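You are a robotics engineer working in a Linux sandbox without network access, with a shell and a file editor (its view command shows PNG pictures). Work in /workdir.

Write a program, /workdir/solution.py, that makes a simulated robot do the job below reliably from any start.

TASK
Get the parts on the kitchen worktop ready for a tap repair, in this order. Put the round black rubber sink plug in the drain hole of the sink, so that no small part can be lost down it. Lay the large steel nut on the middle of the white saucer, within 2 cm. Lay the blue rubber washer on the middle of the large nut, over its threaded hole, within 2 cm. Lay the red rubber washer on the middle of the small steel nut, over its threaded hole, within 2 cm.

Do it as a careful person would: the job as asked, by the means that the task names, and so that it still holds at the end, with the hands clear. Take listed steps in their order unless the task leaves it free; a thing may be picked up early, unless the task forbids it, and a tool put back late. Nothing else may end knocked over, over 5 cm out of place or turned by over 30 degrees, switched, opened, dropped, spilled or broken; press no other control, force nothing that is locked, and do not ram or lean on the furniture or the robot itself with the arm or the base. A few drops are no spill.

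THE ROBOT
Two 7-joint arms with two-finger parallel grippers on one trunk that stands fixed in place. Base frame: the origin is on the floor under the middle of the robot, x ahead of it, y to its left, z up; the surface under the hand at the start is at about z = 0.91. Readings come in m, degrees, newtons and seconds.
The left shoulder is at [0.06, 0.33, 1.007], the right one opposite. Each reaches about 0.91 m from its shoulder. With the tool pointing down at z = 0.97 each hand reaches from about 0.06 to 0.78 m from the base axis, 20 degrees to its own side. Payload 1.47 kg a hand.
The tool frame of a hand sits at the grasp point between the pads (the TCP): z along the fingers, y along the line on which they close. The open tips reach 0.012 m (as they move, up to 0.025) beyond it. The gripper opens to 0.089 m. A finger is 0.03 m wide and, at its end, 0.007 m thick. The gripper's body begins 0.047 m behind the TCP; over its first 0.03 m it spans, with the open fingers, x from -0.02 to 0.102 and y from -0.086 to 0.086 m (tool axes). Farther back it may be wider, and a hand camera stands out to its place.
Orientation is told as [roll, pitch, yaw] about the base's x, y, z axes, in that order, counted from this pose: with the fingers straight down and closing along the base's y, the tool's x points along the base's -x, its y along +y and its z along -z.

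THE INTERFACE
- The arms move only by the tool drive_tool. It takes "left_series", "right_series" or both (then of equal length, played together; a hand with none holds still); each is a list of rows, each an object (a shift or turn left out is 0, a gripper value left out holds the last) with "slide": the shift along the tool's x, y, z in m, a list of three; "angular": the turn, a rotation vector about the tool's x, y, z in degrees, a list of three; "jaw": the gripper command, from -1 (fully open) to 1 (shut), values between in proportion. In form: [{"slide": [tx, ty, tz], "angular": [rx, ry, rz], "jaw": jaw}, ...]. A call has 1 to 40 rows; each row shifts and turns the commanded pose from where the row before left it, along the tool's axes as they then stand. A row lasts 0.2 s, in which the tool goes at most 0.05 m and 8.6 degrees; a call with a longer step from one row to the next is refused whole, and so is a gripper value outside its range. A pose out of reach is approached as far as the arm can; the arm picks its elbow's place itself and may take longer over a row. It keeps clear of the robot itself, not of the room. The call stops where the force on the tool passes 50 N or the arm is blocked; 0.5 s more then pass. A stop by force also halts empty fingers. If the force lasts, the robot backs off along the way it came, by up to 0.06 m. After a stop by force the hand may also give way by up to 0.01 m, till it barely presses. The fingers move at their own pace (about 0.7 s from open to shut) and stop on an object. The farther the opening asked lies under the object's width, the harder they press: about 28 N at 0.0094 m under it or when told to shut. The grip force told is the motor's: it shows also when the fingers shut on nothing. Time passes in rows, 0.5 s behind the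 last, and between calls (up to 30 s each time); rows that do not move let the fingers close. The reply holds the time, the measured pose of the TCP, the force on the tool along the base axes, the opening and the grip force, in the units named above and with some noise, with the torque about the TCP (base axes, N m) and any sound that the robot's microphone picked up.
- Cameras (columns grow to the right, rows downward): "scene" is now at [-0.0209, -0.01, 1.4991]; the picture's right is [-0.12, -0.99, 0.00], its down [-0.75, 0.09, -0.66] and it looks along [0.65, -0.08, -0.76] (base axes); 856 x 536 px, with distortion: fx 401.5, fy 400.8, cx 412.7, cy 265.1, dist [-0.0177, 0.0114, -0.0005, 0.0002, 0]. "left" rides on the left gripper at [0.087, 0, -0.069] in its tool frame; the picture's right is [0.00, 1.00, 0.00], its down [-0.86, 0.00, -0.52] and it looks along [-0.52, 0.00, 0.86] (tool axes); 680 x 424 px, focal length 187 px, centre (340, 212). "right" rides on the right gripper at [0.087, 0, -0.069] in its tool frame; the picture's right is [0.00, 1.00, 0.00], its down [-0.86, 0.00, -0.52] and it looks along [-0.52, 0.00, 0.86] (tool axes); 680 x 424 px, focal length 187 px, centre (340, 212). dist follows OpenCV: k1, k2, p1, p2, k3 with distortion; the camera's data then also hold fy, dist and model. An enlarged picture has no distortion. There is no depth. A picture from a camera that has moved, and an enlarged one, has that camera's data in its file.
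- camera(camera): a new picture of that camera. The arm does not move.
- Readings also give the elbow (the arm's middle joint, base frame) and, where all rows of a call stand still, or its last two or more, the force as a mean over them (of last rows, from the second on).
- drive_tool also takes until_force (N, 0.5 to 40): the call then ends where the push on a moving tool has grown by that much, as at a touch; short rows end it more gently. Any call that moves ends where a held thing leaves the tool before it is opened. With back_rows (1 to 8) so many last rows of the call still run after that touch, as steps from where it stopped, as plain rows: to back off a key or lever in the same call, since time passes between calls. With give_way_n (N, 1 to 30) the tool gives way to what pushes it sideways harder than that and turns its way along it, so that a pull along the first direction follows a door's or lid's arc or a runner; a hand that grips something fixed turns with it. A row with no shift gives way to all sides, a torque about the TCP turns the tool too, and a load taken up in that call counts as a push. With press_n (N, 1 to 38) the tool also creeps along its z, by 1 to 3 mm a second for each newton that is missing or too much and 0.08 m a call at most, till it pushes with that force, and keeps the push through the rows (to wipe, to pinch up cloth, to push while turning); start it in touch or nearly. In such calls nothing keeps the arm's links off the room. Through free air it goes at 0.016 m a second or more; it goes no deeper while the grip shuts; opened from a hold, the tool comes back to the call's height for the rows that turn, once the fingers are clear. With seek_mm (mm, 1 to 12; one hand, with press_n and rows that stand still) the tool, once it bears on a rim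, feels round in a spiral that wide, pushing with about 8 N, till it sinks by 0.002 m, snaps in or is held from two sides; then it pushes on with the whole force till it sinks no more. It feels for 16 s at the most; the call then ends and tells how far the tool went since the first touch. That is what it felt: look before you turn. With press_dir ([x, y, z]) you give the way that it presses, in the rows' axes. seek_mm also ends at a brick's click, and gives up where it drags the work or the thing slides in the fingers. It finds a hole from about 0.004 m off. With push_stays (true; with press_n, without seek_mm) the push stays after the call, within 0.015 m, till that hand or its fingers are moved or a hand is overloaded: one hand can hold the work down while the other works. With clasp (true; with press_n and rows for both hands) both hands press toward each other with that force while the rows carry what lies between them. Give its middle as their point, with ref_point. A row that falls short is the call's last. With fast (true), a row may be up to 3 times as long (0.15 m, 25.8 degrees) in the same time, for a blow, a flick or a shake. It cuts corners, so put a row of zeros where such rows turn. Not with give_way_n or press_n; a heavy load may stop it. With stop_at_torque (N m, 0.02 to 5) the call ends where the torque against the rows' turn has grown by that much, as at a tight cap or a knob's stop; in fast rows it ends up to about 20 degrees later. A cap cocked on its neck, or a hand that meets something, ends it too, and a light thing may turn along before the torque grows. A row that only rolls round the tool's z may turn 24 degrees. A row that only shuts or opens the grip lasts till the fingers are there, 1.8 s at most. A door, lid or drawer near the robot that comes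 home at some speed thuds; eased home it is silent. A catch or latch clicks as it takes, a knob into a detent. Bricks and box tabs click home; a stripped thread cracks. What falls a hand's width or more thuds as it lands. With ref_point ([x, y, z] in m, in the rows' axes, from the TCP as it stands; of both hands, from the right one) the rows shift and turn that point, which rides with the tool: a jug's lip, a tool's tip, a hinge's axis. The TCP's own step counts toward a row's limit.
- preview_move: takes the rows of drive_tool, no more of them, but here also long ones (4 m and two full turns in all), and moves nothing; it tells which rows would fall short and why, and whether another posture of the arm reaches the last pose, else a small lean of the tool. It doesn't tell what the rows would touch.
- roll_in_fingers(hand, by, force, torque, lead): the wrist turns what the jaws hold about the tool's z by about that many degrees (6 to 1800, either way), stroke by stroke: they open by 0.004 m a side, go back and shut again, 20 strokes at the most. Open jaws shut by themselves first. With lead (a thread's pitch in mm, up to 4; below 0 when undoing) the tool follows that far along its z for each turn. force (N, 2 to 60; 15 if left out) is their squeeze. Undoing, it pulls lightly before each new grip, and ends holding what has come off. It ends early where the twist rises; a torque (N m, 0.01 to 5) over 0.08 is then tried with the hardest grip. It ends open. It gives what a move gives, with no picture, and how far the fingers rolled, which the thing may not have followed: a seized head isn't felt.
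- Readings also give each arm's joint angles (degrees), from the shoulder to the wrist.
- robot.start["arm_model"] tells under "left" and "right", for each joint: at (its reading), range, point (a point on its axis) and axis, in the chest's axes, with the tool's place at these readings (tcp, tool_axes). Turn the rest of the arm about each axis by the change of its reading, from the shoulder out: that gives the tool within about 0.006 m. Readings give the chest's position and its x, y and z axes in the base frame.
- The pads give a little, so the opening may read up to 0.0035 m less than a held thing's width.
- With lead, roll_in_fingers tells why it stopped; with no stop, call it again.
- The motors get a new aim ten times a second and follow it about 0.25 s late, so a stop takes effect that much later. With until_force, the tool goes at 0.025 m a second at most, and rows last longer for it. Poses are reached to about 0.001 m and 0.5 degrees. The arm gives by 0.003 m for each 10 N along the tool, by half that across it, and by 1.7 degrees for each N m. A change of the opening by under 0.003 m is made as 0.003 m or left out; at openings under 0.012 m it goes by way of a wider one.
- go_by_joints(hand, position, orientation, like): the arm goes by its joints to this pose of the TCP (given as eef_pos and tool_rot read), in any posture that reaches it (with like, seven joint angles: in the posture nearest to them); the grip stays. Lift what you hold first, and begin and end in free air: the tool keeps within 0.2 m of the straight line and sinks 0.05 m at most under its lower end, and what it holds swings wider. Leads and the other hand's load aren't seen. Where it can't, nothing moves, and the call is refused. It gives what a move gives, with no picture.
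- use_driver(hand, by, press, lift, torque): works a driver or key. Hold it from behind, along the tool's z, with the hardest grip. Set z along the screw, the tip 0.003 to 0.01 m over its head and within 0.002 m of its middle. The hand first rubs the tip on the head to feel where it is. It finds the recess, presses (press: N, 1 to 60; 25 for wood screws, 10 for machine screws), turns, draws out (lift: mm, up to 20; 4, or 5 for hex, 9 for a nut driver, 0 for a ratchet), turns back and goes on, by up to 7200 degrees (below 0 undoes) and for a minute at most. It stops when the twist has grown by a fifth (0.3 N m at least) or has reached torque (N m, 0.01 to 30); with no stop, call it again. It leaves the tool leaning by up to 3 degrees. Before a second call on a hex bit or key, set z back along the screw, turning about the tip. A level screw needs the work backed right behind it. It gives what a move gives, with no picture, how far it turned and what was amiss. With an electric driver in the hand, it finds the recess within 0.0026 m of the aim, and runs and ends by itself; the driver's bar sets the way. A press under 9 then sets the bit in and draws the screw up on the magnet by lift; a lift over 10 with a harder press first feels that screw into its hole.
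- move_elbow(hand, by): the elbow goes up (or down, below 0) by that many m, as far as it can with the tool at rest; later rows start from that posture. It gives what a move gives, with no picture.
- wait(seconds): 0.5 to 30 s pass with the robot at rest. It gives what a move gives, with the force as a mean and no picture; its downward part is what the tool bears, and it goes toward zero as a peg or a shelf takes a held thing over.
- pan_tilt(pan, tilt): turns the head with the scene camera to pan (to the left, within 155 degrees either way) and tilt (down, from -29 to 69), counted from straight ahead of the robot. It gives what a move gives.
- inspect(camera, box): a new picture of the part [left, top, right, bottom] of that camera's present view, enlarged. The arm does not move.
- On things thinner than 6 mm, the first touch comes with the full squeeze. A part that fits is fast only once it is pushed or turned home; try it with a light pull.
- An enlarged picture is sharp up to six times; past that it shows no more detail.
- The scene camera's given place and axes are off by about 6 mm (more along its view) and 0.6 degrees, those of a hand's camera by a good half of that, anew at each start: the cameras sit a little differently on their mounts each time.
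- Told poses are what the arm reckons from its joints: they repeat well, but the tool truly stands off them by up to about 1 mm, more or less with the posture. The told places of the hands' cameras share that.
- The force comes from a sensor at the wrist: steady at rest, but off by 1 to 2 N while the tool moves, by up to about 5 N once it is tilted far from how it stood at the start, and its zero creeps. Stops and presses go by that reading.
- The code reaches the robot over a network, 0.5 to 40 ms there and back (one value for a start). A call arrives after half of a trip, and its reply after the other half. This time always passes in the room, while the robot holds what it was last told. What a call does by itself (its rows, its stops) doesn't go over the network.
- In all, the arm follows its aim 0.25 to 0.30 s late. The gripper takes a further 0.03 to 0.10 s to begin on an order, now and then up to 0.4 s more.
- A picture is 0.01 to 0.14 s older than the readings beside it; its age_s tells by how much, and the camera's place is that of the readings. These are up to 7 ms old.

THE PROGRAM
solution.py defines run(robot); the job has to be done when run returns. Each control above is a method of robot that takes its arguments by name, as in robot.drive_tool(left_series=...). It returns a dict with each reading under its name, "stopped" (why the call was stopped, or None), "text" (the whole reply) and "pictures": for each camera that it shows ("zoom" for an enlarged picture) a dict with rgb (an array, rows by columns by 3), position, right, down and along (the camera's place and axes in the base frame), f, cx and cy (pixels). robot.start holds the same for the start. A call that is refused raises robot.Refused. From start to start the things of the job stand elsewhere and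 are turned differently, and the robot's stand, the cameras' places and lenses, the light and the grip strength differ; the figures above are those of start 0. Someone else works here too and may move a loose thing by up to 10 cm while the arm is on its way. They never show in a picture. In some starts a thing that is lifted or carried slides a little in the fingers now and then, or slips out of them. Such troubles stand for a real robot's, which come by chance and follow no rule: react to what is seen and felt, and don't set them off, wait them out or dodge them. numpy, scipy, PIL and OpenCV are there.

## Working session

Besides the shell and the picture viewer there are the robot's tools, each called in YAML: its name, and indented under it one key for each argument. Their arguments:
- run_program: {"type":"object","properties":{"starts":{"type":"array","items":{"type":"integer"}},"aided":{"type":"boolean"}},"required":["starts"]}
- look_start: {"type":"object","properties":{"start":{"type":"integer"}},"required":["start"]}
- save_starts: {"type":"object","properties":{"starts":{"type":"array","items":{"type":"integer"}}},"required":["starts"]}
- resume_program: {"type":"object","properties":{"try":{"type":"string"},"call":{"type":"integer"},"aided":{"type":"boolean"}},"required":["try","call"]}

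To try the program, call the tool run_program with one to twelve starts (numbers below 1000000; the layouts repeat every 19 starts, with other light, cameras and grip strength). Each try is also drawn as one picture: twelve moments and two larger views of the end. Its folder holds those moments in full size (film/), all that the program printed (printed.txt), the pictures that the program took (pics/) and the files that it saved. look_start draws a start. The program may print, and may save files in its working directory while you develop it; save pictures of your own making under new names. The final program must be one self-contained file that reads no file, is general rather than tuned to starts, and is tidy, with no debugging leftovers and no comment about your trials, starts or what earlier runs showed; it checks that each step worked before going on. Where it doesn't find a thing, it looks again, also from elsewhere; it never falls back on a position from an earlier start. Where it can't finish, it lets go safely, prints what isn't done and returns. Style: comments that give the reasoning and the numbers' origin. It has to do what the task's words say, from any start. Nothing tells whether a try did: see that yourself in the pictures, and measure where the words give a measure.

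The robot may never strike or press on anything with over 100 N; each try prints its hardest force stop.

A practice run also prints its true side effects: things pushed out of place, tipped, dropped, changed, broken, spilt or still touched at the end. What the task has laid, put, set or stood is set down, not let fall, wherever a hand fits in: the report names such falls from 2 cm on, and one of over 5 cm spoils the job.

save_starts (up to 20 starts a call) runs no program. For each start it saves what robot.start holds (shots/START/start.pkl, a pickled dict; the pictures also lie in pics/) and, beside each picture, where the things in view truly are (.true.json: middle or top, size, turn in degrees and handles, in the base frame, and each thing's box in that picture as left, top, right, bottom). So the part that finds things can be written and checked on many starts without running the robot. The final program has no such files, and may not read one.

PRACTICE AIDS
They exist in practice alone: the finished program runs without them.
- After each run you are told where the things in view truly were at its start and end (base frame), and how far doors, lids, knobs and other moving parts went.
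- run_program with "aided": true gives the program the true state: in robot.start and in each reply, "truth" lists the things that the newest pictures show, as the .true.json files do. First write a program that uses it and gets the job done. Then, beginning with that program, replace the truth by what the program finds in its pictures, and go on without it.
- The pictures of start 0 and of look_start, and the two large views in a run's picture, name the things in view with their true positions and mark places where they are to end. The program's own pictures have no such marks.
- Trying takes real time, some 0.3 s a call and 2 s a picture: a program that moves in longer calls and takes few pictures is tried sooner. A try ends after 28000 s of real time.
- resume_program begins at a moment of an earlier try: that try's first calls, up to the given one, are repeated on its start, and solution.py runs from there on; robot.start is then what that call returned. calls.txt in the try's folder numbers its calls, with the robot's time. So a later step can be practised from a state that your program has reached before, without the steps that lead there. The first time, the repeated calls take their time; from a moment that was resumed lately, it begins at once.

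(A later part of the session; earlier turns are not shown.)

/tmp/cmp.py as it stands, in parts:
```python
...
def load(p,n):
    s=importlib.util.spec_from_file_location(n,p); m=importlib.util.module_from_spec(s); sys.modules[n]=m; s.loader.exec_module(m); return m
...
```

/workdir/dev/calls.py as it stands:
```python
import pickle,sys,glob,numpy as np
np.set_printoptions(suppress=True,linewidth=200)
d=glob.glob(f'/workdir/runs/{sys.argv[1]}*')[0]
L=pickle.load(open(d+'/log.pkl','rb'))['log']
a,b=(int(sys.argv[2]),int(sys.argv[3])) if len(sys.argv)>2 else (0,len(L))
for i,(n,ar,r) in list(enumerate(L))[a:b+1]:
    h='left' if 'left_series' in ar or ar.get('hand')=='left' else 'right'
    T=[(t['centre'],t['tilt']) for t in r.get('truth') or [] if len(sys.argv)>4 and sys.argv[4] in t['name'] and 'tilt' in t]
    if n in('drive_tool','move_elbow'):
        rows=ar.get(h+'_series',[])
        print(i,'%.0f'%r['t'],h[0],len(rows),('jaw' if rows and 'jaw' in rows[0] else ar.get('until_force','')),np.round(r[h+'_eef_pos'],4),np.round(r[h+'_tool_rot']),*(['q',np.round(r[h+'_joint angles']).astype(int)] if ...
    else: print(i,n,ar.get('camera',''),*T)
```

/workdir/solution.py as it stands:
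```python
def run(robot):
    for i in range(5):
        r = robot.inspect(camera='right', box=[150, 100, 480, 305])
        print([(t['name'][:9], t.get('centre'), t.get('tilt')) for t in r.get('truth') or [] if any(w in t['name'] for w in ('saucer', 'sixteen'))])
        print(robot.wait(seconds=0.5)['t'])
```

```bash
cd /workdir; cp /tmp/solution_ctx11b.py solution.py; cat dev/events.py | head -40; ls runs/*/log.pkl | wc -l; cat > /tmp/sm.py <<'E'
import pickle,glob,numpy as np
n=0
for f in sorted(glob.glob('/workdir/runs/*/log.pkl')):
    try: L=pickle.load(open(f,'rb'))
    except Exception as e: continue
    L=L['log'] if isinstance(L,dict) else L
    last={}; seen=False
    for i,(name,ar,r) in enumerate(L):
        for t in r.get('truth') or []:
            if t['name'] in('saucer','m ten nut','key tag') and 'centre' in t:
                seen=True; c=np.array(t['centre'])
                if t['name'] in last and np.linalg.norm(c-last[t['name']][1])>0.004:
                    print(f.split('/')[-2],t['name'],last[t['name']][0],i,round(float(np.linalg.norm(c-last[t['name']][1])),3))
                last[t['name']]=(i,c)
    n+=seen
print(n,'runs with truth')
E
python3 /tmp/sm.py
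```

```text
"list mover events and slips in aided logs"
import pickle,glob,sys,numpy as np
np.set_printoptions(suppress=True,linewidth=200,precision=3)
N=['sink plug','m sixteen nut','m ten nut','trap washer','hose washer','saucer','key tag']
for d in sorted(glob.glob(f'/workdir/runs/{sys.argv[1]}*')):
    try: L=pickle.load(open(d+'/log.pkl','rb'))['log']
    except: continue
    T={};st={};tg={};asked={'left':.089,'right':.089}
    for i,(n,a,r) in enumerate(L):
        old=dict(T);pst=dict(st);st.update(r)
        for t in r.get('truth') or []: T[t['name']]=t
        for h in asked:
            for row in (a or {}).get(h+'_series',[]):
                if 'jaw' in row: asked[h]=(1-row['jaw'])/2*.089; tg[h]=st['t']
        if 'left the tool' in (r.get('stopped') or ''):
            h='left' if 'left_series' in a else 'right'; p=np.array(st[h+'_eef_pos'])
            k=min((k for k in N if k in old),key=lambda k:np.linalg.norm(np.array(old[k]['centre'])-pst[h+'_eef_pos']))
            print(d[-12:],i,'SLIP',k,'after %.1f s (call began %.1f)'%(st['t']-tg[h],pst['t']-tg[h]),'at',p,'->',T[k]['centre'],'tilt',T[k]['tilt'])
        for k in N:
            if k in old and k in T and 'left_eef_pos' in pst:
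                m=np.array(T[k]['centre'])-old[k]['centre']
                dist=min((np.linalg.norm(np.array(pst[h+'_eef_pos'])-old[k]['centre']),np.linalg.norm(np.array(st[h+'_eef_pos'])-old[k]['centre']),pst[h+'_width']>asked[h]+.0015,pst[h+'_grip_force']) for h in asked)
                if np.linalg.norm(m[:2])>.006 and abs(m[2])<.003 and T[k]['centre'][2]<.93 and T[k]['centre'][2]>.9: print(d[-12:],i,'MOVED',k,m,'hand dist before/after %.3f %.3f'%dist[:2],'grip',dist[3])
98Traceback (most recent call last):
  File "/tmp/sm.py", line 8, in <module>
    for i,(name,ar,r) in enumerate(L):
          ^^^^^^^^^^^
ValueError: not enough values to unpack (expected 3, got 2)
```

```bash
cd /workdir; sed -i 's/for i,(name,ar,r) in enumerate(L):/for i,e in enumerate(L):\n        r=e[-1]/' /tmp/sm.py; python3 /tmp/sm.py; python3 dev/events.py 0 2>/dev/null | awk '{print $3,$4,$5}' | sort | uniq -c
```

```text
014_start197 saucer 42 43 0.082
016_start205 saucer 361 362 0.004
036_start275 saucer 60 61 0.005
038_start276 saucer 135 136 0.006
038_start276 saucer 167 168 0.005
038_start280 saucer 129 130 0.005
038_start280 saucer 239 240 0.011
038_start280 saucer 240 241 0.005
038_start280 saucer 241 242 0.017
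040_start280 saucer 29 30 0.004
041_start275 m ten nut 9 10 0.053
044_start191 saucer 96 97 0.008
044_start191 saucer 275 276 0.004
044_start195 saucer 64 65 0.004
044_start200 saucer 61 62 0.006
045_start191 saucer 77 78 0.004
045_start191 saucer 265 266 0.004
045_start195 saucer 64 65 0.004
045_start195 saucer 99 100 0.005
045_start200 saucer 46 47 0.085
046_start191 saucer 58 59 0.006
046_start191 saucer 165 166 0.006
046_start200 saucer 37 38 0.005
046_start200 saucer 123 124 0.006
046_start205 saucer 39 40 0.006
77 runs with truth
      2 MOVED hose washer
      7 MOVED m sixteen
      1 MOVED saucer [
      2 MOVED sink plug
      3 SLIP hose washer
      2 SLIP sink plug
      3 SLIP trap washer
```

```bash
cd /workdir/dev; python3 calls.py 014_start197 36 46 saucer | cut -c1-200; cat ../runs/014_start197/printed.txt | head -20; python3 calls.py 045_start200 38 50 saucer | cut -c1-200; head -20 ../runs/045_start200/printed.txt; python3 calls.py 041_start275 5 12 'ten nut' | cut -c1-200
```

```text
36 inspect right ([0.517, -0.317, 0.919], 0)
37 pan_tilt  ([0.517, -0.317, 0.919], 0)
38 camera scene ([0.517, -0.317, 0.919], 0)
39 inspect scene ([0.517, -0.317, 0.919], 0)
40 72 r 1 jaw [0.5629 0.2826 0.8409] [   0.   25. -138.] w 0.0409 G 0.0 F [-0.1  0.  -0.2]  ([0.517, -0.317, 0.919], 0)
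41 75 r 7  [0.4896 0.1639 0.9729] [   4.   24. -136.] w 0.0409 G 0.0 F [ 0.  -0.8 -0.5]  ([0.517, -0.317, 0.919], 0)
42 78 r 12  [ 0.4693 -0.1521  0.9879] [  -2.   17. -160.] w 0.0409 G 0.0 F [-0.1 -0.1 -0.2]  ([0.517, -0.317, 0.919], 0)
43 81 r 10  [ 0.4917 -0.4224  0.9804] [  -0.   -0. -164.] w 0.0409 G 0.0 F [-0.4 -0.6  0.2]  ([0.593, -0.348, 0.919], 0)
44 inspect right ([0.593, -0.348, 0.919], 0)
45 82 r 1 10 [ 0.4905 -0.4212  0.9805] [   0.    0. -164.] w 0.0409 G 0.1 F [-0.2 -0.3  0. ]  ([0.593, -0.348, 0.919], 0)
46 inspect right ([0.593, -0.348, 0.919], 0)
The sink plug is on the drain, 0.000 m from its middle.
The large nut is on the saucer, 0.000 m from its middle.
The blue washer is on the large nut, 0.000 m from its middle.
The red washer is on the small nut, 0.000 m from its middle.
cpu 10 wall 232
38 wait  ([0.54, -0.328, 0.919], 0)
39 100 l 6 10 [ 0.4148 -0.2261  0.9857] [ -0.  60. 156.] w 0.0403 G 0.1 F [ 0.2 -0.4 -0.7]  ([0.54, -0.328, 0.919], 0)
40 camera left ([0.54, -0.328, 0.919], 0)
41 inspect left ([0.54, -0.328, 0.919], 0)
42 107 l 3  [ 0.4092 -0.2232  0.9749] [ -0.  40. 162.] w 0.0403 G 0.1 F [ 0.3  0.  -0.4]  ([0.54, -0.328, 0.919], 0)
43 inspect left ([0.54, -0.328, 0.919], 0)
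44 inspect left ([0.54, -0.328, 0.919], 0)
45 112 l 1 10 [ 0.4092 -0.2231  0.9751] [  0.  40. 162.] w 0.0403 G 0.1 F [ 0.1 -0.3 -0.3]  ([0.54, -0.328, 0.919], 0)
46 inspect left ([0.54, -0.328, 0.919], 0)
47 117 l 4 10 [ 0.4304 -0.2302  0.9508] [  0.  40. 162.] w 0.0403 G 0.2 F [-0.1 -0.3 -0.3]  ([0.468, -0.374, 0.919], 0)
48 119 l 6 2.5 [ 0.4303 -0.2305  0.9383] [  0.  40. 162.] w 0.0403 G 0.1 F [ 0.2 -0.3  0.4]  the force on the tool changed by as much as  ([0.468, -0.374, 0.919], 0)
49 120 l 1 10 [ 0.4303 -0.2307  0.9424] [  0.  40. 162.] w 0.0403 G 0.0 F [ 0.1 -0.1 -0.6]  ([0.468, -0.374, 0.919], 0)
50 121 l 1 jaw [ 0.4302 -0.2308  0.9424] [  0.  40. 162.] w 0.0288 G 28.1 F [-0.1 -0.3 -0.4]  ([0.468, -0.374, 0.919], 0)
STOOD 41 large nut free [ 0.436 -0.232  0.922] tilt 90 head 336 drop 0.012
   nut 41 [ 0.436 -0.232  0.922] 90 saucer [ 0.54  -0.328  0.919]
Setback: dropped.
   nut 42 [ 0.436 -0.232  0.922] 90 saucer [ 0.54  -0.328  0.919]
Setback: the large nut has tipped over.
  GRIP 51 [-18.  40.   0.   0.] width 0.0288
The large nut is on the saucer, 0.002 m from its middle.
   nut 70 [ 0.466 -0.373  0.921] 0 saucer [ 0.468 -0.374  0.919]
   nut 85 [ 0.472 -0.37   0.921] 0 saucer [ 0.468 -0.374  0.919]
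Setback: it slipped out of the fingers.
STOOD 105 large nut in saucer [ 0.459 -0.395  0.921] tilt 180 head 30 drop 0.012
   nut 105 [ 0.459 -0.395  0.921] 180 saucer [ 0.468 -0.374  0.919]
Setback: dropped.
STOOD 125 large nut by saucer [ 0.623 -0.434  0.922] tilt 90 head 330 drop 0.012
   nut 125 [ 0.623 -0.434  0.922] 90 saucer [ 0.467 -0.373  0.919]
Setback: dropped.
   nut 126 [ 0.623 -0.434  0.922] 90 saucer [ 0.467 -0.373  0.919]
Setback: the large nut has tipped over.
  GRIP 135 [303.  40.   0.   0.] width 0.0288
   nut 138 [ 0.574 -0.303  0.924] 87 saucer [ 0.467 -0.373  0.919]
5 296 l 0  [0.2796 0.36   1.02  ] [ -0.  -0. 180.] w 0.0275 G 0.0 F [-0.3 -0.1  0. ]  ([0.471, -0.625, 0.914], 0)
6 298 r 6  [ 0.451  -0.5717  1.0328] [ -0.  20. 140.] w 0.0373 G 0.0 F [-0.5  0.3 -0.5]  ([0.471, -0.625, 0.914], 0)
7 inspect right ([0.471, -0.625, 0.914], 0)
8 300 r 1 jaw [ 0.4513 -0.5716  1.0325] [ -0.  20. 140.] w 0.0 G 20.7 F [-0.4  0.3 -0.1]  ([0.471, -0.625, 0.914], 0)
9 304 r 15  [ 0.503  -0.6163  0.9849] [  0. -24.  37.] w 0.0 G 20.5 F [-0.5  0.4 -0.1]  ([0.471, -0.625, 0.914], 0)
10 306 r 4 10 [ 0.5031 -0.6163  0.9491] [  0. -24.  37.] w 0.0 G 19.9 F [-0.4  0.4 -0.3]  ([0.458, -0.676, 0.914], 0)
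11 308 r 3 10 [ 0.5207 -0.6401  0.9484] [  0. -24.  37.] w 0.0 G 20.8 F [-0.4  0.1 -0.5]  ([0.458, -0.676, 0.914], 0)
12 310 r 4 10 [ 0.5206 -0.6392  0.9854] [  0. -24.  37.] w 0.0 G 20.5 F [-0.6  0.3 -0.3]  ([0.458, -0.676, 0.914], 0)
```

```bash
cd /workdir; cmp solution.py /tmp/solution_ctx11b.py && echo restored
```

```text
restored
```

run_program:
  starts: [316,317,318,319,320,321,323,324,325,326,327,328]

```text
start 316: the program ran to its end; ended at 221 s after 146 calls; force stops 0; side effects: none; picture: runs/062_start316/film.png
truly, at the start (base frame, m): sink plug middle [0.735, 0.205, 0.925], turned -30.0 degrees; sink outlet top [0.525, 0.445, 0.767], turned -90.0 degrees; m sixteen nut middle [0.375, -0.476, 0.916], turned -140.0 degrees; saucer middle [0.567, -0.277, 0.919], turned 173.0 degrees; trap washer middle [0.371, -0.102, 0.911], turned -92.0 degrees; hose washer middle [0.376, -0.352, 0.911], turned -159.0 degrees; m ten nut middle [0.299, -0.524, 0.914], turned 87.0 degrees; tap lever middle [0.623, 0.126, 1.064], turned to -0.0 degrees (shut 0.0, open 28.0); dish cloth middle [0.608, 0.205, 0.997], its own corners [[0.633, 0.17, 0.944], [0.598, 0.256, 0.957], [0.579, 0.251, 0.958], [0.611, 0.164, 0.945]], 20% lying open; dishwasher start key middle [0.248, -0.215, 0.815], slid to -0.0 (shut 0.0, open 0.003); key tag middle [0.32, -0.494, 0.911], turned 0.0 degrees; kettle plug middle [0.829, 0.022, 1.075], turned -90.0 degrees; kettle cord middle [0.747, -0.166, 0.945]
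truly, at the end (base frame, m): sink plug middle [0.524, 0.444, 0.78], turned 18.0 degrees; sink outlet top [0.525, 0.445, 0.767], turned -90.0 degrees; m sixteen nut middle [0.568, -0.276, 0.921], turned -144.0 degrees; saucer middle [0.567, -0.277, 0.919], turned 173.0 degrees; trap washer middle [0.568, -0.276, 0.929], turned -110.0 degrees; hose washer middle [0.299, -0.524, 0.919], turned 177.0 degrees; m ten nut middle [0.299, -0.524, 0.914], turned 87.0 degrees; key tag middle [0.32, -0.494, 0.911], turned 0.0 degrees; cutlery drawer middle [0.448, -0.64, 0.797], slid to 0.0 (shut 0.0, open 0.42); dishwasher start key middle [0.248, -0.215, 0.815], slid to -0.0 (shut 0.0, open 0.003); kettle switch middle [0.58, -0.607, 0.948], turned to 0.0 degrees (shut 0.0, open 14.0); sponge middle [0.582, 0.7, 0.926]; portion drawer middle [0.443, -0.64, 0.673], slid to 0.0 (shut 0.0, open 0.42); kettle middle [0.666, -0.564, 1.03], turned -78.0 degrees
truly, parts that move: tap lever turns from 0 (shut) to 28 (open) degrees: -0 at the start, -0 to -0 on the way, -0 at the end; dishwasher start key slides from 0 (shut) to 3 (open) mm: -0 at the start, -0 to -0 on the way, -0 at the end; kettle switch turns from 0 (shut) to 14 (open) degrees: 0 at the start, 0 to 0 on the way, 0 at the end; kettle lid turns from 0 (shut) to 82 (open) degrees: -0 at the start, -0 to -0 on the way, -0 at the end; cutlery drawer slides from 0 (shut) to 420 (open) mm: 0 at the start, 0 to 0 on the way, 0 at the end; portion drawer slides from 0 (shut) to 420 (open) mm: 0 at the start, 0 to 0 on the way, 0 at the end; dishwasher rinse key slides from 0 (shut) to 3 (open) mm: -0 at the start, -0 to -0 on the way, -0 at the end; dishwasher door turns from 0 (shut) to 89 (open) degrees: 0 at the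 start, 0 to 0 on the way, 0 at the end
The sink plug is on the drain, 0.001 m from its middle.
The large nut is on the saucer, 0.001 m from its middle.
The blue washer is on the large nut, 0.001 m from its middle.
The red washer is on the small nut, 0.001 m from its middle.

start 317: the program ran to its end; ended at 215 s after 141 calls; force stops 0; side effects: none; picture: runs/062_start317/film.png
truly, at the start (base frame, m): sink plug middle [0.762, 0.093, 0.925], turned 35.0 degrees; sink outlet top [0.575, 0.345, 0.767], turned -90.0 degrees; m sixteen nut middle [0.587, -0.327, 0.916], turned 178.0 degrees; saucer middle [0.475, -0.524, 0.919], turned -93.0 degrees; trap washer middle [0.475, -0.341, 0.911], turned -54.0 degrees; hose washer middle [0.376, -0.305, 0.911], turned -1.0 degrees; m ten nut middle [0.386, -0.333, 0.914], turned -95.0 degrees; sponge middle [0.632, 0.6, 0.926]; key tag middle [0.37, -0.449, 0.911], turned 0.0 degrees; dishwasher start key middle [0.298, -0.315, 0.815], slid to -0.0 (shut 0.0, open 0.003); washing-up liquid bottle middle [0.765, 0.6, 1.04], turned -48.0 degrees; soap pump middle [0.841, 0.555, 1.125], slid to -0.0 (shut 0.0, open 0.013); hand soap bottle middle [0.848, 0.574, 1.001], turned -20.0 degrees
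truly, at the end (base frame, m): sink plug middle [0.575, 0.348, 0.78], turned 55.0 degrees; sink outlet top [0.575, 0.345, 0.767], turned -90.0 degrees; m sixteen nut middle [0.475, -0.524, 0.921], turned 145.0 degrees; saucer middle [0.475, -0.524, 0.919], turned -93.0 degrees; trap washer middle [0.475, -0.524, 0.929], turned -72.0 degrees; hose washer middle [0.388, -0.333, 0.919], turned 31.0 degrees; key tag middle [0.37, -0.449, 0.911], turned 0.0 degrees; dishwasher start key middle [0.298, -0.315, 0.815], slid to -0.0 (shut 0.0, open 0.003); dishwasher rinse key middle [0.298, -0.226, 0.835], slid to -0.0 (shut 0.0, open 0.003); dishwasher quick key middle [0.298, -0.188, 0.835], slid to -0.0 (shut 0.0, open 0.003); sponge middle [0.632, 0.6, 0.926]; cutlery drawer middle [0.498, -0.74, 0.797], slid to 0.0 (shut 0.0, open 0.42); dishwasher eco key middle [0.298, -0.15, 0.835], slid to -0.0 (shut 0.0, open 0.003)
truly, parts that move: dishwasher start key slides from 0 (shut) to 3 (open) mm: -0 at the start, -0 to -0 on the way, -0 at the end; soap pump slides from 0 (shut) to 13 (open) mm: -0 at the start, -0 to -0 on the way, -0 at the end; cutlery drawer slides from 0 (shut) to 420 (open) mm: 0 at the start, 0 to 0 on the way, 0 at the end; tap lever turns from 0 (shut) to 28 (open) degrees: -0 at the start, -0 to -0 on the way, -0 at the end; dishwasher rinse key slides from 0 (shut) to 3 (open) mm: -0 at the start, -0 to -0 on the way, -0 at the end; dishwasher quick key slides from 0 (shut) to 3 (open) mm: -0 at the start, -0 to -0 on the way, -0 at the end; dishwasher eco key slides from 0 (shut) to 3 (open) mm: -0 at the start, -0 to -0 on the way, -0 at the end; dishwasher power key slides from 0 (shut) to 3 (open) mm: -0 at the start, -0 to -0 on the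 way, -0 at the end
The sink plug is on the drain, 0.003 m from its middle.
The large nut is on the saucer, 0.000 m from its middle.
The blue washer is on the large nut, 0.001 m from its middle.
The red washer is on the small nut, 0.002 m from its middle.

start 318: the program ran to its end; ended at 212 s after 137 calls; force stops 0; side effects: none; picture: runs/062_start318/film.png
truly, at the start (base frame, m): sink plug middle [0.511, -0.094, 0.925], turned 31.0 degrees; sink outlet top [0.525, 0.345, 0.767], turned -90.0 degrees; m sixteen nut middle [0.276, -0.333, 0.916], turned -53.0 degrees; saucer middle [0.53, -0.371, 0.919], turned 63.0 degrees; trap washer middle [0.38, -0.26, 0.911], turned -66.0 degrees; hose washer middle [0.279, -0.296, 0.911], turned 77.0 degrees; m ten nut middle [0.524, -0.216, 0.914], turned -62.0 degrees; tap lever middle [0.623, 0.026, 1.064], turned to -0.0 degrees (shut 0.0, open 28.0); key tag middle [0.32, -0.439, 0.911], turned 0.0 degrees; dish cloth middle [0.608, 0.105, 0.997], its own corners [[0.633, 0.07, 0.944], [0.598, 0.156, 0.957], [0.579, 0.151, 0.958], [0.611, 0.064, 0.945]], 20% lying open; dishwasher start key middle [0.248, -0.315, 0.815], slid to -0.0 (shut 0.0, open 0.003)
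truly, at the end (base frame, m): sink plug middle [0.524, 0.347, 0.78], turned 67.0 degrees; sink outlet top [0.525, 0.345, 0.767], turned -90.0 degrees; m sixteen nut middle [0.529, -0.371, 0.921], turned -99.0 degrees; saucer middle [0.53, -0.371, 0.919], turned 63.0 degrees; trap washer middle [0.528, -0.37, 0.929], turned -72.0 degrees; hose washer middle [0.523, -0.216, 0.919], turned 89.0 degrees; m ten nut middle [0.524, -0.216, 0.914], turned -62.0 degrees; key tag middle [0.32, -0.439, 0.911], turned 0.0 degrees; tea towel middle [0.021, 0.615, 1.019], its own corners [[0.029, 0.648, 0.643], [0.017, 0.59, 0.647], [-0.019, 0.6, 1.242], [0.023, 0.649, 1.228]], 4% lying open; dishwasher start key middle [0.248, -0.315, 0.815], slid to -0.0 (shut 0.0, open 0.003); cutlery drawer middle [0.448, -0.74, 0.797], slid to 0.0 (shut 0.0, open 0.42); kettle switch middle [0.58, -0.707, 0.948], turned to 0.0 degrees (shut 0.0, open 14.0); sponge middle [0.582, 0.6, 0.926]
truly, parts that move: tap lever turns from 0 (shut) to 28 (open) degrees: -0 at the start, -0 to -0 on the way, -0 at the end; dishwasher start key slides from 0 (shut) to 3 (open) mm: -0 at the start, -0 to -0 on the way, -0 at the end; cutlery drawer slides from 0 (shut) to 420 (open) mm: 0 at the start, 0 to 0 on the way, 0 at the end; kettle switch turns from 0 (shut) to 14 (open) degrees: 0 at the start, 0 to 0 on the way, 0 at the end; kettle lid turns from 0 (shut) to 82 (open) degrees: -0 at the start, -0 to -0 on the way, -0 at the end; dishwasher door turns from 0 (shut) to 89 (open) degrees: 0 at the start, 0 to 0 on the way, 0 at the end
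The sink plug is on the drain, 0.001 m from its middle.
The large nut is on the saucer, 0.002 m from its middle.
The blue washer is on the large nut, 0.001 m from its middle.
The red washer is on the small nut, 0.001 m from its middle.

start 319: the program ran to its end; ended at 203 s after 128 calls; force stops 0; side effects: none; picture: runs/062_start319/film.png
truly, at the start (base frame, m): sink plug middle [0.697, -0.124, 0.925], turned -14.0 degrees; sink outlet top [0.575, 0.345, 0.767], turned -90.0 degrees; m sixteen nut middle [0.604, -0.207, 0.916], turned 68.0 degrees; saucer middle [0.437, -0.241, 0.919], turned 121.0 degrees; trap washer middle [0.403, -0.349, 0.911], turned -45.0 degrees; hose washer middle [0.303, -0.329, 0.911], turned -52.0 degrees; m ten nut middle [0.396, -0.568, 0.914], turned -5.0 degrees; key tag middle [0.37, -0.498, 0.911], turned 0.0 degrees; dishwasher rinse key middle [0.298, -0.226, 0.835], slid to -0.0 (shut 0.0, open 0.003); dishwasher start key middle [0.298, -0.315, 0.815], slid to -0.0 (shut 0.0, open 0.003); dishwasher eco key middle [0.298, -0.15, 0.835], slid to -0.0 (shut 0.0, open 0.003); bottle cap middle [0.765, 0.6, 1.165], turned -48.0 degrees; sponge middle [0.632, 0.6, 0.926]; washing-up liquid bottle middle [0.765, 0.6, 1.04], turned -48.0 degrees; soap pump middle [0.841, 0.555, 1.125], slid to -0.0 (shut 0.0, open 0.013)
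truly, at the end (base frame, m): sink plug middle [0.574, 0.346, 0.78], turned 9.0 degrees; sink outlet top [0.575, 0.345, 0.767], turned -90.0 degrees; m sixteen nut middle [0.504, -0.302, 0.921], turned 43.0 degrees; saucer middle [0.503, -0.302, 0.919], turned 120.0 degrees; trap washer middle [0.504, -0.301, 0.929], turned -44.0 degrees; hose washer middle [0.396, -0.569, 0.919], turned -77.0 degrees; key tag middle [0.37, -0.498, 0.911], turned 0.0 degrees; dishwasher start key middle [0.298, -0.315, 0.815], slid to -0.0 (shut 0.0, open 0.003); dishwasher rinse key middle [0.298, -0.226, 0.835], slid to -0.0 (shut 0.0, open 0.003); dishwasher quick key middle [0.298, -0.188, 0.835], slid to -0.0 (shut 0.0, open 0.003); cutlery drawer middle [0.498, -0.74, 0.797], slid to 0.0 (shut 0.0, open 0.42); dishwasher eco key middle [0.298, -0.15, 0.835], slid to -0.0 (shut 0.0, open 0.003)
truly, parts that move: dishwasher rinse key slides from 0 (shut) to 3 (open) mm: -0 at the start, -0 to -0 on the way, -0 at the end; dishwasher start key slides from 0 (shut) to 3 (open) mm: -0 at the start, -0 to -0 on the way, -0 at the end; dishwasher eco key slides from 0 (shut) to 3 (open) mm: -0 at the start, -0 to -0 on the way, -0 at the end; soap pump slides from 0 (shut) to 13 (open) mm: -0 at the start, -0 to -0 on the way, -0 at the end; cutlery drawer slides from 0 (shut) to 420 (open) mm: 0 at the start, 0 to 0 on the way, 0 at the end; tap lever turns from 0 (shut) to 28 (open) degrees: -0 at the start, -0 to -0 on the way, -0 at the end; dishwasher quick key slides from 0 (shut) to 3 (open) mm: -0 at the start, -0 to -0 on the way, -0 at the end; dishwasher power key slides from 0 (shut) to 3 (open) mm: -0 at the start, -0 to -0 on the way, -0 at the end
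The sink plug is on the drain, 0.002 m from its middle.
The large nut is on the saucer, 0.000 m from its middle.
The blue washer is on the large nut, 0.000 m from its middle.
The red washer is on the small nut, 0.001 m from its middle.

start 320: the program ran to its end; ended at 231 s after 140 calls; force stops 0; side effects: none; picture: runs/062_start320/film.png
truly, at the start (base frame, m): sink plug middle [0.614, 0.09, 0.925], turned 62.0 degrees; sink outlet top [0.575, 0.345, 0.767], turned -90.0 degrees; m sixteen nut middle [0.447, -0.215, 0.916], turned 65.0 degrees; saucer middle [0.509, -0.558, 0.919], turned -33.0 degrees; trap washer middle [0.359, -0.245, 0.911], turned -47.0 degrees; hose washer middle [0.332, -0.515, 0.911], turned 49.0 degrees; m ten nut middle [0.306, -0.347, 0.914], turned 161.0 degrees; dishwasher power key middle [0.298, -0.107, 0.835], slid to -0.0 (shut 0.0, open 0.003); tap lever middle [0.673, 0.026, 1.064], turned to -0.0 degrees (shut 0.0, open 28.0); dishwasher eco key middle [0.298, -0.15, 0.835], slid to -0.0 (shut 0.0, open 0.003); dishwasher quick key middle [0.298, -0.188, 0.835], slid to -0.0 (shut 0.0, open 0.003); key tag middle [0.37, -0.519, 0.911], turned 0.0 degrees; dish cloth middle [0.658, 0.105, 0.997], its own corners [[0.683, 0.07, 0.944], [0.648, 0.156, 0.957], [0.629, 0.151, 0.958], [0.661, 0.064, 0.945]], 20% lying open; dishwasher rinse key middle [0.298, -0.226, 0.835], slid to -0.0 (shut 0.0, open 0.003); dishwasher start key middle [0.298, -0.315, 0.815], slid to -0.0 (shut 0.0, open 0.003); kettle lid middle [0.711, -0.639, 1.136], turned to -0.0 degrees (shut 0.0, open 82.0)
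truly, at the end (base frame, m): sink plug middle [0.573, 0.346, 0.78], turned 88.0 degrees; sink outlet top [0.575, 0.345, 0.767], turned -90.0 degrees; m sixteen nut middle [0.51, -0.558, 0.921], turned 35.0 degrees; saucer middle [0.509, -0.558, 0.919], turned -33.0 degrees; trap washer middle [0.509, -0.557, 0.929], turned -35.0 degrees; hose washer middle [0.307, -0.347, 0.919], turned 59.0 degrees; m ten nut middle [0.306, -0.347, 0.914], turned 161.0 degrees; key tag middle [0.37, -0.519, 0.911], turned 0.0 degrees; dishwasher start key middle [0.298, -0.315, 0.815], slid to -0.0 (shut 0.0, open 0.003); dishwasher rinse key middle [0.298, -0.226, 0.835], slid to -0.0 (shut 0.0, open 0.003); dishwasher quick key middle [0.298, -0.188, 0.835], slid to -0.0 (shut 0.0, open 0.003); sponge middle [0.632, 0.6, 0.926]; cutlery drawer middle [0.498, -0.74, 0.797], slid to 0.0 (shut 0.0, open 0.42); dishwasher eco key middle [0.298, -0.15, 0.835], slid to -0.0 (shut 0.0, open 0.003)
truly, parts that move: dishwasher power key slides from 0 (shut) to 3 (open) mm: -0 at the start, -0 to -0 on the way, -0 at the end; tap lever turns from 0 (shut) to 28 (open) degrees: -0 at the start, -0 to -0 on the way, -0 at the end; dishwasher eco key slides from 0 (shut) to 3 (open) mm: -0 at the start, -0 to -0 on the way, -0 at the end; dishwasher quick key slides from 0 (shut) to 3 (open) mm: -0 at the start, -0 to -0 on the way, -0 at the end; dishwasher rinse key slides from 0 (shut) to 3 (open) mm: -0 at the start, -0 to -0 on the way, -0 at the end; dishwasher start key slides from 0 (shut) to 3 (open) mm: -0 at the start, -0 to -0 on the way, -0 at the end; kettle lid turns from 0 (shut) to 82 (open) degrees: -0 at the start, -0 to -0 on the way, -0 at the end; kettle switch turns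 from 0 (shut) to 14 (open) degrees: 0 at the start, 0 to 0 on the way, 0 at the end
The sink plug is on the drain, 0.003 m from its middle.
Setback: it slipped out of the fingers.
The large nut is on the saucer, 0.000 m from its middle.
The blue washer is on the large nut, 0.001 m from its middle.
The red washer is on the small nut, 0.001 m from its middle.

start 321: the program ran to its end; ended at 208 s after 134 calls; force stops 0; side effects: none; picture: runs/062_start321/film.png
truly, at the start (base frame, m): sink plug middle [0.579, -0.025, 0.925], turned 16.0 degrees; sink outlet top [0.525, 0.345, 0.767], turned -90.0 degrees; m sixteen nut middle [0.448, -0.228, 0.916], turned 121.0 degrees; saucer middle [0.531, -0.45, 0.919], turned -102.0 degrees; trap washer middle [0.488, -0.287, 0.911], turned 16.0 degrees; hose washer middle [0.41, -0.561, 0.911], turned -68.0 degrees; m ten nut middle [0.537, -0.293, 0.914], turned -73.0 degrees; sponge middle [0.582, 0.6, 0.926]; bottle cap middle [0.715, 0.6, 1.165], turned -48.0 degrees; washing-up liquid bottle middle [0.715, 0.6, 1.04], turned -48.0 degrees; soap pump middle [0.791, 0.555, 1.125], slid to -0.0 (shut 0.0, open 0.013); dishwasher start key middle [0.248, -0.315, 0.815], slid to -0.0 (shut 0.0, open 0.003); key tag middle [0.32, -0.538, 0.911], turned 0.0 degrees; hand soap bottle middle [0.798, 0.574, 1.001], turned -20.0 degrees; dish cloth middle [0.608, 0.105, 0.997], its own corners [[0.633, 0.07, 0.944], [0.598, 0.156, 0.957], [0.579, 0.151, 0.958], [0.611, 0.064, 0.945]], 20% lying open
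truly, at the end (base frame, m): sink plug middle [0.523, 0.345, 0.78], turned 50.0 degrees; sink outlet top [0.525, 0.345, 0.767], turned -90.0 degrees; m sixteen nut middle [0.53, -0.45, 0.921], turned 91.0 degrees; saucer middle [0.531, -0.45, 0.919], turned -102.0 degrees; trap washer middle [0.53, -0.45, 0.929], turned 4.0 degrees; hose washer middle [0.538, -0.293, 0.919], turned -43.0 degrees; m ten nut middle [0.537, -0.293, 0.914], turned -73.0 degrees; key tag middle [0.32, -0.538, 0.911], turned 0.0 degrees; tea towel middle [0.021, 0.615, 1.019], its own corners [[0.029, 0.648, 0.643], [0.017, 0.59, 0.647], [-0.019, 0.6, 1.242], [0.023, 0.649, 1.228]], 4% lying open; dishwasher start key middle [0.248, -0.315, 0.815], slid to -0.0 (shut 0.0, open 0.003); sponge middle [0.582, 0.6, 0.926]; cutlery drawer middle [0.448, -0.74, 0.797], slid to 0.0 (shut 0.0, open 0.42); checked hand towel middle [-0.108, 0.621, 1.023], its own corners [[-0.215, 0.61, 0.655], [-0.053, 0.595, 0.656], [-0.126, 0.571, 1.222], [-0.098, 0.649, 1.219]], 5% lying open; kettle switch middle [0.58, -0.707, 0.948], turned to 0.0 degrees (shut 0.0, open 14.0); washing-up liquid bottle middle [0.715, 0.6, 1.04], turned -48.0 degrees
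truly, parts that move: soap pump slides from 0 (shut) to 13 (open) mm: -0 at the start, -0 to -0 on the way, -0 at the end; dishwasher start key slides from 0 (shut) to 3 (open) mm: -0 at the start, -0 to -0 on the way, -0 at the end; cutlery drawer slides from 0 (shut) to 420 (open) mm: 0 at the start, 0 to 0 on the way, 0 at the end; kettle switch turns from 0 (shut) to 14 (open) degrees: 0 at the start, 0 to 0 on the way, 0 at the end; tap lever turns from 0 (shut) to 28 (open) degrees: -0 at the start, -0 to -0 on the way, -0 at the end; kettle lid turns from 0 (shut) to 82 (open) degrees: -0 at the start, -0 to -0 on the way, -0 at the end; portion drawer slides from 0 (shut) to 420 (open) mm: 0 at the start, 0 to 0 on the way, 0 at the end
The sink plug is on the drain, 0.002 m from its middle.
The large nut is on the saucer, 0.001 m from its middle.
The blue washer is on the large nut, 0.001 m from its middle.
The red washer is on the small nut, 0.001 m from its middle.

start 323: the program ran to its end; ended at 203 s after 133 calls; force stops 0; side effects: none; picture: runs/062_start323/film.png
truly, at the start (base frame, m): sink plug middle [0.564, -0.01, 0.925], turned -97.0 degrees; sink outlet top [0.525, 0.295, 0.767], turned -90.0 degrees; m sixteen nut middle [0.287, -0.306, 0.916], turned -129.0 degrees; saucer middle [0.538, -0.404, 0.919], turned -86.0 degrees; trap washer middle [0.287, -0.482, 0.911], turned -51.0 degrees; hose washer middle [0.396, -0.56, 0.911], turned -19.0 degrees; m ten nut middle [0.335, -0.345, 0.914], turned -28.0 degrees; key tag middle [0.32, -0.536, 0.911], turned 0.0 degrees; kettle middle [0.666, -0.714, 1.03], turned -78.0 degrees; kettle switch middle [0.58, -0.757, 0.948], turned to 0.0 degrees (shut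 0.0, open 14.0); kettle base middle [0.66, -0.685, 0.921], turned -78.0 degrees; sponge middle [0.582, 0.55, 0.926]; kettle cord middle [0.747, -0.316, 0.945]; tea towel middle [0.021, 0.565, 1.019], its own corners [[0.029, 0.598, 0.643], [0.017, 0.54, 0.647], [-0.019, 0.55, 1.242], [0.023, 0.599, 1.228]], 4% lying open; washing-up liquid bottle middle [0.715, 0.55, 1.04], turned -48.0 degrees
truly, at the end (base frame, m): sink plug middle [0.525, 0.293, 0.78], turned -80.0 degrees; sink outlet top [0.525, 0.295, 0.767], turned -90.0 degrees; m sixteen nut middle [0.538, -0.405, 0.921], turned -151.0 degrees; saucer middle [0.538, -0.404, 0.919], turned -86.0 degrees; trap washer middle [0.539, -0.405, 0.929], turned -40.0 degrees; hose washer middle [0.336, -0.345, 0.919], turned -2.0 degrees; m ten nut middle [0.335, -0.345, 0.914], turned -28.0 degrees; key tag middle [0.32, -0.536, 0.911], turned 0.0 degrees; dishwasher start key middle [0.248, -0.365, 0.815], slid to -0.0 (shut 0.0, open 0.003); sponge middle [0.582, 0.55, 0.926]; tea towel middle [0.021, 0.565, 1.019], its own corners [[0.029, 0.598, 0.643], [0.017, 0.54, 0.647], [-0.019, 0.55, 1.242], [0.023, 0.599, 1.228]], 4% lying open; dish cloth middle [0.608, 0.055, 0.997], its own corners [[0.633, 0.02, 0.944], [0.598, 0.106, 0.957], [0.579, 0.101, 0.958], [0.611, 0.014, 0.945]], 20% lying open; cutlery drawer middle [0.448, -0.79, 0.797], slid to 0.0 (shut 0.0, open 0.42); washing-up liquid bottle middle [0.715, 0.55, 1.04], turned -48.0 degrees; kettle switch middle [0.58, -0.757, 0.948], turned to 0.0 degrees (shut 0.0, open 14.0)
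truly, parts that move: kettle switch turns from 0 (shut) to 14 (open) degrees: 0 at the start, 0 to 0 on the way, 0 at the end; tap lever turns from 0 (shut) to 28 (open) degrees: -0 at the start, -0 to -0 on the way, -0 at the end; soap pump slides from 0 (shut) to 13 (open) mm: -0 at the start, -0 to -0 on the way, -0 at the end; cutlery drawer slides from 0 (shut) to 420 (open) mm: 0 at the start, 0 to 0 on the way, 0 at the end; dishwasher start key slides from 0 (shut) to 3 (open) mm: -0 at the start, -0 to -0 on the way, -0 at the end; dishwasher quick key slides from 0 (shut) to 3 (open) mm: -0 at the start, -0 to -0 on the way, -0 at the end; dishwasher eco key slides from 0 (shut) to 3 (open) mm: -0 at the start, -0 to -0 on the way, -0 at the end; dishwasher power key slides from 0 (shut) to 3 (open) mm: -0 at the start, -0 to -0 on the way, -0 at the end
The sink plug is on the drain, 0.001 m from its middle.
The large nut is on the saucer, 0.001 m from its middle.
The blue washer is on the large nut, 0.001 m from its middle.
The red washer is on the small nut, 0.001 m from its middle.

start 324: the program ran to its end; ended at 231 s after 166 calls; force stops 0; side effects: none; picture: runs/062_start324/film.png
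truly, at the start (base frame, m): sink plug middle [0.602, -0.128, 0.925], turned 114.0 degrees; sink outlet top [0.525, 0.345, 0.767], turned -90.0 degrees; m sixteen nut middle [0.262, -0.445, 0.916], turned -7.0 degrees; saucer middle [0.413, -0.299, 0.919], turned 168.0 degrees; trap washer middle [0.287, -0.216, 0.911], turned 119.0 degrees; hose washer middle [0.469, -0.575, 0.911], turned 154.0 degrees; m ten nut middle [0.537, -0.444, 0.914], turned 151.0 degrees; key tag middle [0.32, -0.519, 0.911], turned 0.0 degrees; sponge middle [0.582, 0.6, 0.926]; tea towel middle [0.021, 0.615, 1.019], its own corners [[0.029, 0.648, 0.643], [0.017, 0.59, 0.647], [-0.019, 0.6, 1.242], [0.023, 0.649, 1.228]], 4% lying open; dishwasher start key middle [0.248, -0.315, 0.815], slid to -0.0 (shut 0.0, open 0.003); dish cloth middle [0.608, 0.105, 0.997], its own corners [[0.633, 0.07, 0.944], [0.598, 0.156, 0.957], [0.579, 0.151, 0.958], [0.611, 0.064, 0.945]], 20% lying open; kettle lid middle [0.661, -0.639, 1.136], turned to -0.0 degrees (shut 0.0, open 82.0); washing-up liquid bottle middle [0.715, 0.6, 1.04], turned -48.0 degrees
truly, at the end (base frame, m): sink plug middle [0.525, 0.345, 0.78], turned 125.0 degrees; sink outlet top [0.525, 0.345, 0.767], turned -90.0 degrees; m sixteen nut middle [0.413, -0.299, 0.921], turned -16.0 degrees; saucer middle [0.413, -0.299, 0.919], turned 168.0 degrees; trap washer middle [0.412, -0.3, 0.929], turned 112.0 degrees; hose washer middle [0.538, -0.444, 0.919], turned -175.0 degrees; key tag middle [0.32, -0.519, 0.911], turned 0.0 degrees; tea towel middle [0.021, 0.615, 1.019], its own corners [[0.029, 0.648, 0.643], [0.017, 0.59, 0.647], [-0.019, 0.6, 1.242], [0.023, 0.649, 1.228]], 4% lying open; dishwasher start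 key middle [0.248, -0.315, 0.815], slid to -0.0 (shut 0.0, open 0.003); checked hand towel middle [-0.108, 0.621, 1.023], its own corners [[-0.215, 0.61, 0.655], [-0.053, 0.595, 0.656], [-0.126, 0.571, 1.222], [-0.098, 0.649, 1.219]], 5% lying open; sponge middle [0.582, 0.6, 0.926]; kettle switch middle [0.58, -0.707, 0.948], turned to 0.0 degrees (shut 0.0, open 14.0); cutlery drawer middle [0.448, -0.74, 0.797], slid to 0.0 (shut 0.0, open 0.42)
truly, parts that move: dishwasher start key slides from 0 (shut) to 3 (open) mm: -0 at the start, -0 to -0 on the way, -0 at the end; kettle lid turns from 0 (shut) to 82 (open) degrees: -0 at the start, -0 to -0 on the way, -0 at the end; kettle switch turns from 0 (shut) to 14 (open) degrees: 0 at the start, 0 to 0 on the way, 0 at the end; cutlery drawer slides from 0 (shut) to 420 (open) mm: 0 at the start, 0 to 0 on the way, 0 at the end; tap lever turns from 0 (shut) to 28 (open) degrees: -0 at the start, -0 to -0 on the way, -0 at the end; dishwasher quick key slides from 0 (shut) to 3 (open) mm: -0 at the start, -0 to -0 on the way, -0 at the end; dishwasher rinse key slides from 0 (shut) to 3 (open) mm: -0 at the start, -0 to -0 on the way, -0 at the end; portion drawer slides from 0 (shut) to 420 (open) mm: 0 at the start, 0 to 0 on the way, 0 at the end
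The sink plug is on the drain, 0.001 m from its middle.
Setback: the fingers missed the large nut.
The large nut is on the saucer, 0.001 m from its middle.
The blue washer is on the large nut, 0.001 m from its middle.
The red washer is on the small nut, 0.001 m from its middle.

start 325: the program ran to its end; ended at 225 s after 167 calls; force stops 0; side effects: none; picture: runs/062_start325/film.png
truly, at the start (base frame, m): sink plug middle [0.714, 0.096, 0.925], turned -53.0 degrees; sink outlet top [0.525, 0.345, 0.767], turned -90.0 degrees; m sixteen nut middle [0.373, -0.243, 0.916], turned 148.0 degrees; saucer middle [0.47, -0.392, 0.919], turned 152.0 degrees; trap washer middle [0.351, -0.359, 0.911], turned -56.0 degrees; hose washer middle [0.264, -0.225, 0.911], turned -105.0 degrees; m ten nut middle [0.441, -0.261, 0.914], turned 135.0 degrees; sponge middle [0.582, 0.6, 0.926]; key tag middle [0.357, -0.41, 0.911], turned 0.0 degrees; bottle cap middle [0.715, 0.6, 1.165], turned -48.0 degrees; washing-up liquid bottle middle [0.715, 0.6, 1.04], turned -48.0 degrees; soap pump middle [0.791, 0.555, 1.125], slid to -0.0 (shut 0.0, open 0.013); hand soap bottle middle [0.798, 0.574, 1.001], turned -20.0 degrees; dishwasher start key middle [0.248, -0.315, 0.815], slid to -0.0 (shut 0.0, open 0.003)
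truly, at the end (base frame, m): sink plug middle [0.525, 0.346, 0.78], turned 1.0 degrees; sink outlet top [0.525, 0.345, 0.767], turned -90.0 degrees; m sixteen nut middle [0.471, -0.392, 0.921], turned 145.0 degrees; saucer middle [0.47, -0.392, 0.919], turned 152.0 degrees; trap washer middle [0.471, -0.391, 0.929], turned -21.0 degrees; hose washer middle [0.442, -0.26, 0.919], turned -99.0 degrees; m ten nut middle [0.441, -0.261, 0.914], turned 135.0 degrees; key tag middle [0.357, -0.41, 0.911], turned 0.0 degrees; dishwasher start key middle [0.248, -0.315, 0.815], slid to -0.0 (shut 0.0, open 0.003); sponge middle [0.582, 0.6, 0.926]; dishwasher rinse key middle [0.248, -0.226, 0.835], slid to -0.0 (shut 0.0, open 0.003); dishwasher quick key middle [0.248, -0.188, 0.835], slid to -0.0 (shut 0.0, open 0.003); cutlery drawer middle [0.448, -0.74, 0.797], slid to 0.0 (shut 0.0, open 0.42); kettle switch middle [0.58, -0.707, 0.948], turned to 0.0 degrees (shut 0.0, open 14.0); washing-up liquid bottle middle [0.715, 0.6, 1.04], turned -48.0 degrees
truly, parts that move: soap pump slides from 0 (shut) to 13 (open) mm: -0 at the start, -0 to -0 on the way, -0 at the end; dishwasher start key slides from 0 (shut) to 3 (open) mm: -0 at the start, -0 to -0 on the way, -0 at the end; kettle switch turns from 0 (shut) to 14 (open) degrees: 0 at the start, 0 to 0 on the way, 0 at the end; cutlery drawer slides from 0 (shut) to 420 (open) mm: 0 at the start, 0 to 0 on the way, 0 at the end; tap lever turns from 0 (shut) to 28 (open) degrees: -0 at the start, -0 to -0 on the way, -0 at the end; dishwasher rinse key slides from 0 (shut) to 3 (open) mm: -0 at the start, -0 to -0 on the way, -0 at the end; dishwasher quick key slides from 0 (shut) to 3 (open) mm: -0 at the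 start, -0 to -0 on the way, -0 at the end; dishwasher door turns from 0 (shut) to 89 (open) degrees: 0 at the start, 0 to 0 on the way, 0 at the end
The sink plug is on the drain, 0.001 m from its middle.
The large nut is on the saucer, 0.001 m from its middle.
The blue washer is on the large nut, 0.001 m from its middle.
The red washer is on the small nut, 0.001 m from its middle.

start 326: the program ran to its end; ended at 235 s after 155 calls; force stops 0; side effects: none; picture: runs/062_start326/film.png
truly, at the start (base frame, m): sink plug middle [0.52, 0.051, 0.925], turned -70.0 degrees; sink outlet top [0.525, 0.345, 0.767], turned -90.0 degrees; m sixteen nut middle [0.383, -0.463, 0.916], turned -160.0 degrees; saucer middle [0.53, -0.358, 0.919], turned -29.0 degrees; trap washer middle [0.294, -0.384, 0.911], turned -60.0 degrees; hose washer middle [0.364, -0.522, 0.911], turned 147.0 degrees; m ten nut middle [0.452, -0.61, 0.914], turned 119.0 degrees; tap lever middle [0.623, 0.026, 1.064], turned to -0.0 degrees (shut 0.0, open 28.0); dish cloth middle [0.608, 0.105, 0.997], its own corners [[0.633, 0.07, 0.944], [0.598, 0.156, 0.957], [0.579, 0.151, 0.958], [0.611, 0.064, 0.945]], 20% lying open; key tag middle [0.32, -0.558, 0.911], turned 0.0 degrees; kettle lid middle [0.661, -0.639, 1.136], turned to -0.0 degrees (shut 0.0, open 82.0); kettle middle [0.666, -0.664, 1.03], turned -78.0 degrees; kettle switch middle [0.58, -0.707, 0.948], turned to 0.0 degrees (shut 0.0, open 14.0); dishwasher start key middle [0.248, -0.315, 0.815], slid to -0.0 (shut 0.0, open 0.003); kettle plug middle [0.829, -0.078, 1.075], turned -90.0 degrees; kettle base middle [0.66, -0.635, 0.921], turned -78.0 degrees
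truly, at the end (base frame, m): sink plug middle [0.524, 0.347, 0.78], turned 1.0 degrees; sink outlet top [0.525, 0.345, 0.767], turned -90.0 degrees; m sixteen nut middle [0.531, -0.357, 0.921], turned -155.0 degrees; saucer middle [0.53, -0.358, 0.919], turned -28.0 degrees; trap washer middle [0.529, -0.357, 0.929], turned -51.0 degrees; hose washer middle [0.453, -0.61, 0.919], turned 136.0 degrees; key tag middle [0.32, -0.558, 0.911], turned 0.0 degrees; dishwasher start key middle [0.248, -0.315, 0.815], slid to -0.0 (shut 0.0, open 0.003); checked hand towel middle [-0.108, 0.621, 1.023], its own corners [[-0.215, 0.61, 0.655], [-0.053, 0.595, 0.656], [-0.126, 0.571, 1.222], [-0.098, 0.649, 1.219]], 5% lying open; cutlery drawer middle [0.448, -0.74, 0.797], slid to 0.0 (shut 0.0, open 0.42); sponge middle [0.582, 0.6, 0.926]; kettle switch middle [0.58, -0.707, 0.948], turned to 0.0 degrees (shut 0.0, open 14.0)
truly, parts that move: tap lever turns from 0 (shut) to 28 (open) degrees: -0 at the start, -0 to -0 on the way, -0 at the end; kettle lid turns from 0 (shut) to 82 (open) degrees: -0 at the start, -0 to -0 on the way, -0 at the end; kettle switch turns from 0 (shut) to 14 (open) degrees: 0 at the start, 0 to 0 on the way, 0 at the end; dishwasher start key slides from 0 (shut) to 3 (open) mm: -0 at the start, -0 to -0 on the way, -0 at the end; cutlery drawer slides from 0 (shut) to 420 (open) mm: 0 at the start, 0 to 0 on the way, 0 at the end; dishwasher rinse key slides from 0 (shut) to 3 (open) mm: -0 at the start, -0 to -0 on the way, -0 at the end; dishwasher quick key slides from 0 (shut) to 3 (open) mm: -0 at the start, -0 to -0 on the way, -0 at the end; portion drawer slides from 0 (shut) to 420 (open) mm: 0 at the start, 0 to 0 on the way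, 0 at the end
The sink plug is on the drain, 0.001 m from its middle.
The large nut is on the saucer, 0.001 m from its middle.
The blue washer is on the large nut, 0.002 m from its middle.
The red washer is on the small nut, 0.001 m from its middle.

start 327: the program ran to its end; ended at 304 s after 169 calls; force stops 0; side effects: none; picture: runs/062_start327/film.png
truly, at the start (base frame, m): sink plug middle [0.707, 0.254, 0.925], turned 180.0 degrees; sink outlet top [0.525, 0.645, 0.767], turned -90.0 degrees; m sixteen nut middle [0.262, -0.026, 0.916], turned -92.0 degrees; saucer middle [0.524, -0.112, 0.919], turned 166.0 degrees; trap washer middle [0.526, 0.099, 0.911], turned -140.0 degrees; hose washer middle [0.26, 0.023, 0.911], turned 147.0 degrees; m ten nut middle [0.287, -0.171, 0.914], turned -23.0 degrees; key tag middle [0.32, -0.197, 0.911], turned 0.0 degrees; tap lever middle [0.623, 0.326, 1.064], turned to -0.0 degrees (shut 0.0, open 28.0); dish cloth middle [0.608, 0.405, 0.997], its own corners [[0.633, 0.37, 0.944], [0.598, 0.456, 0.957], [0.579, 0.451, 0.958], [0.611, 0.364, 0.945]], 20% lying open; dishwasher start key middle [0.248, -0.015, 0.815], slid to -0.0 (shut 0.0, open 0.003); kettle lid middle [0.661, -0.339, 1.136], turned to -0.0 degrees (shut 0.0, open 82.0); kettle middle [0.666, -0.364, 1.03], turned -78.0 degrees; kettle cord middle [0.747, 0.034, 0.945]; kettle switch middle [0.58, -0.407, 0.948], turned to 0.0 degrees (shut 0.0, open 14.0); kettle base middle [0.66, -0.335, 0.921], turned -78.0 degrees
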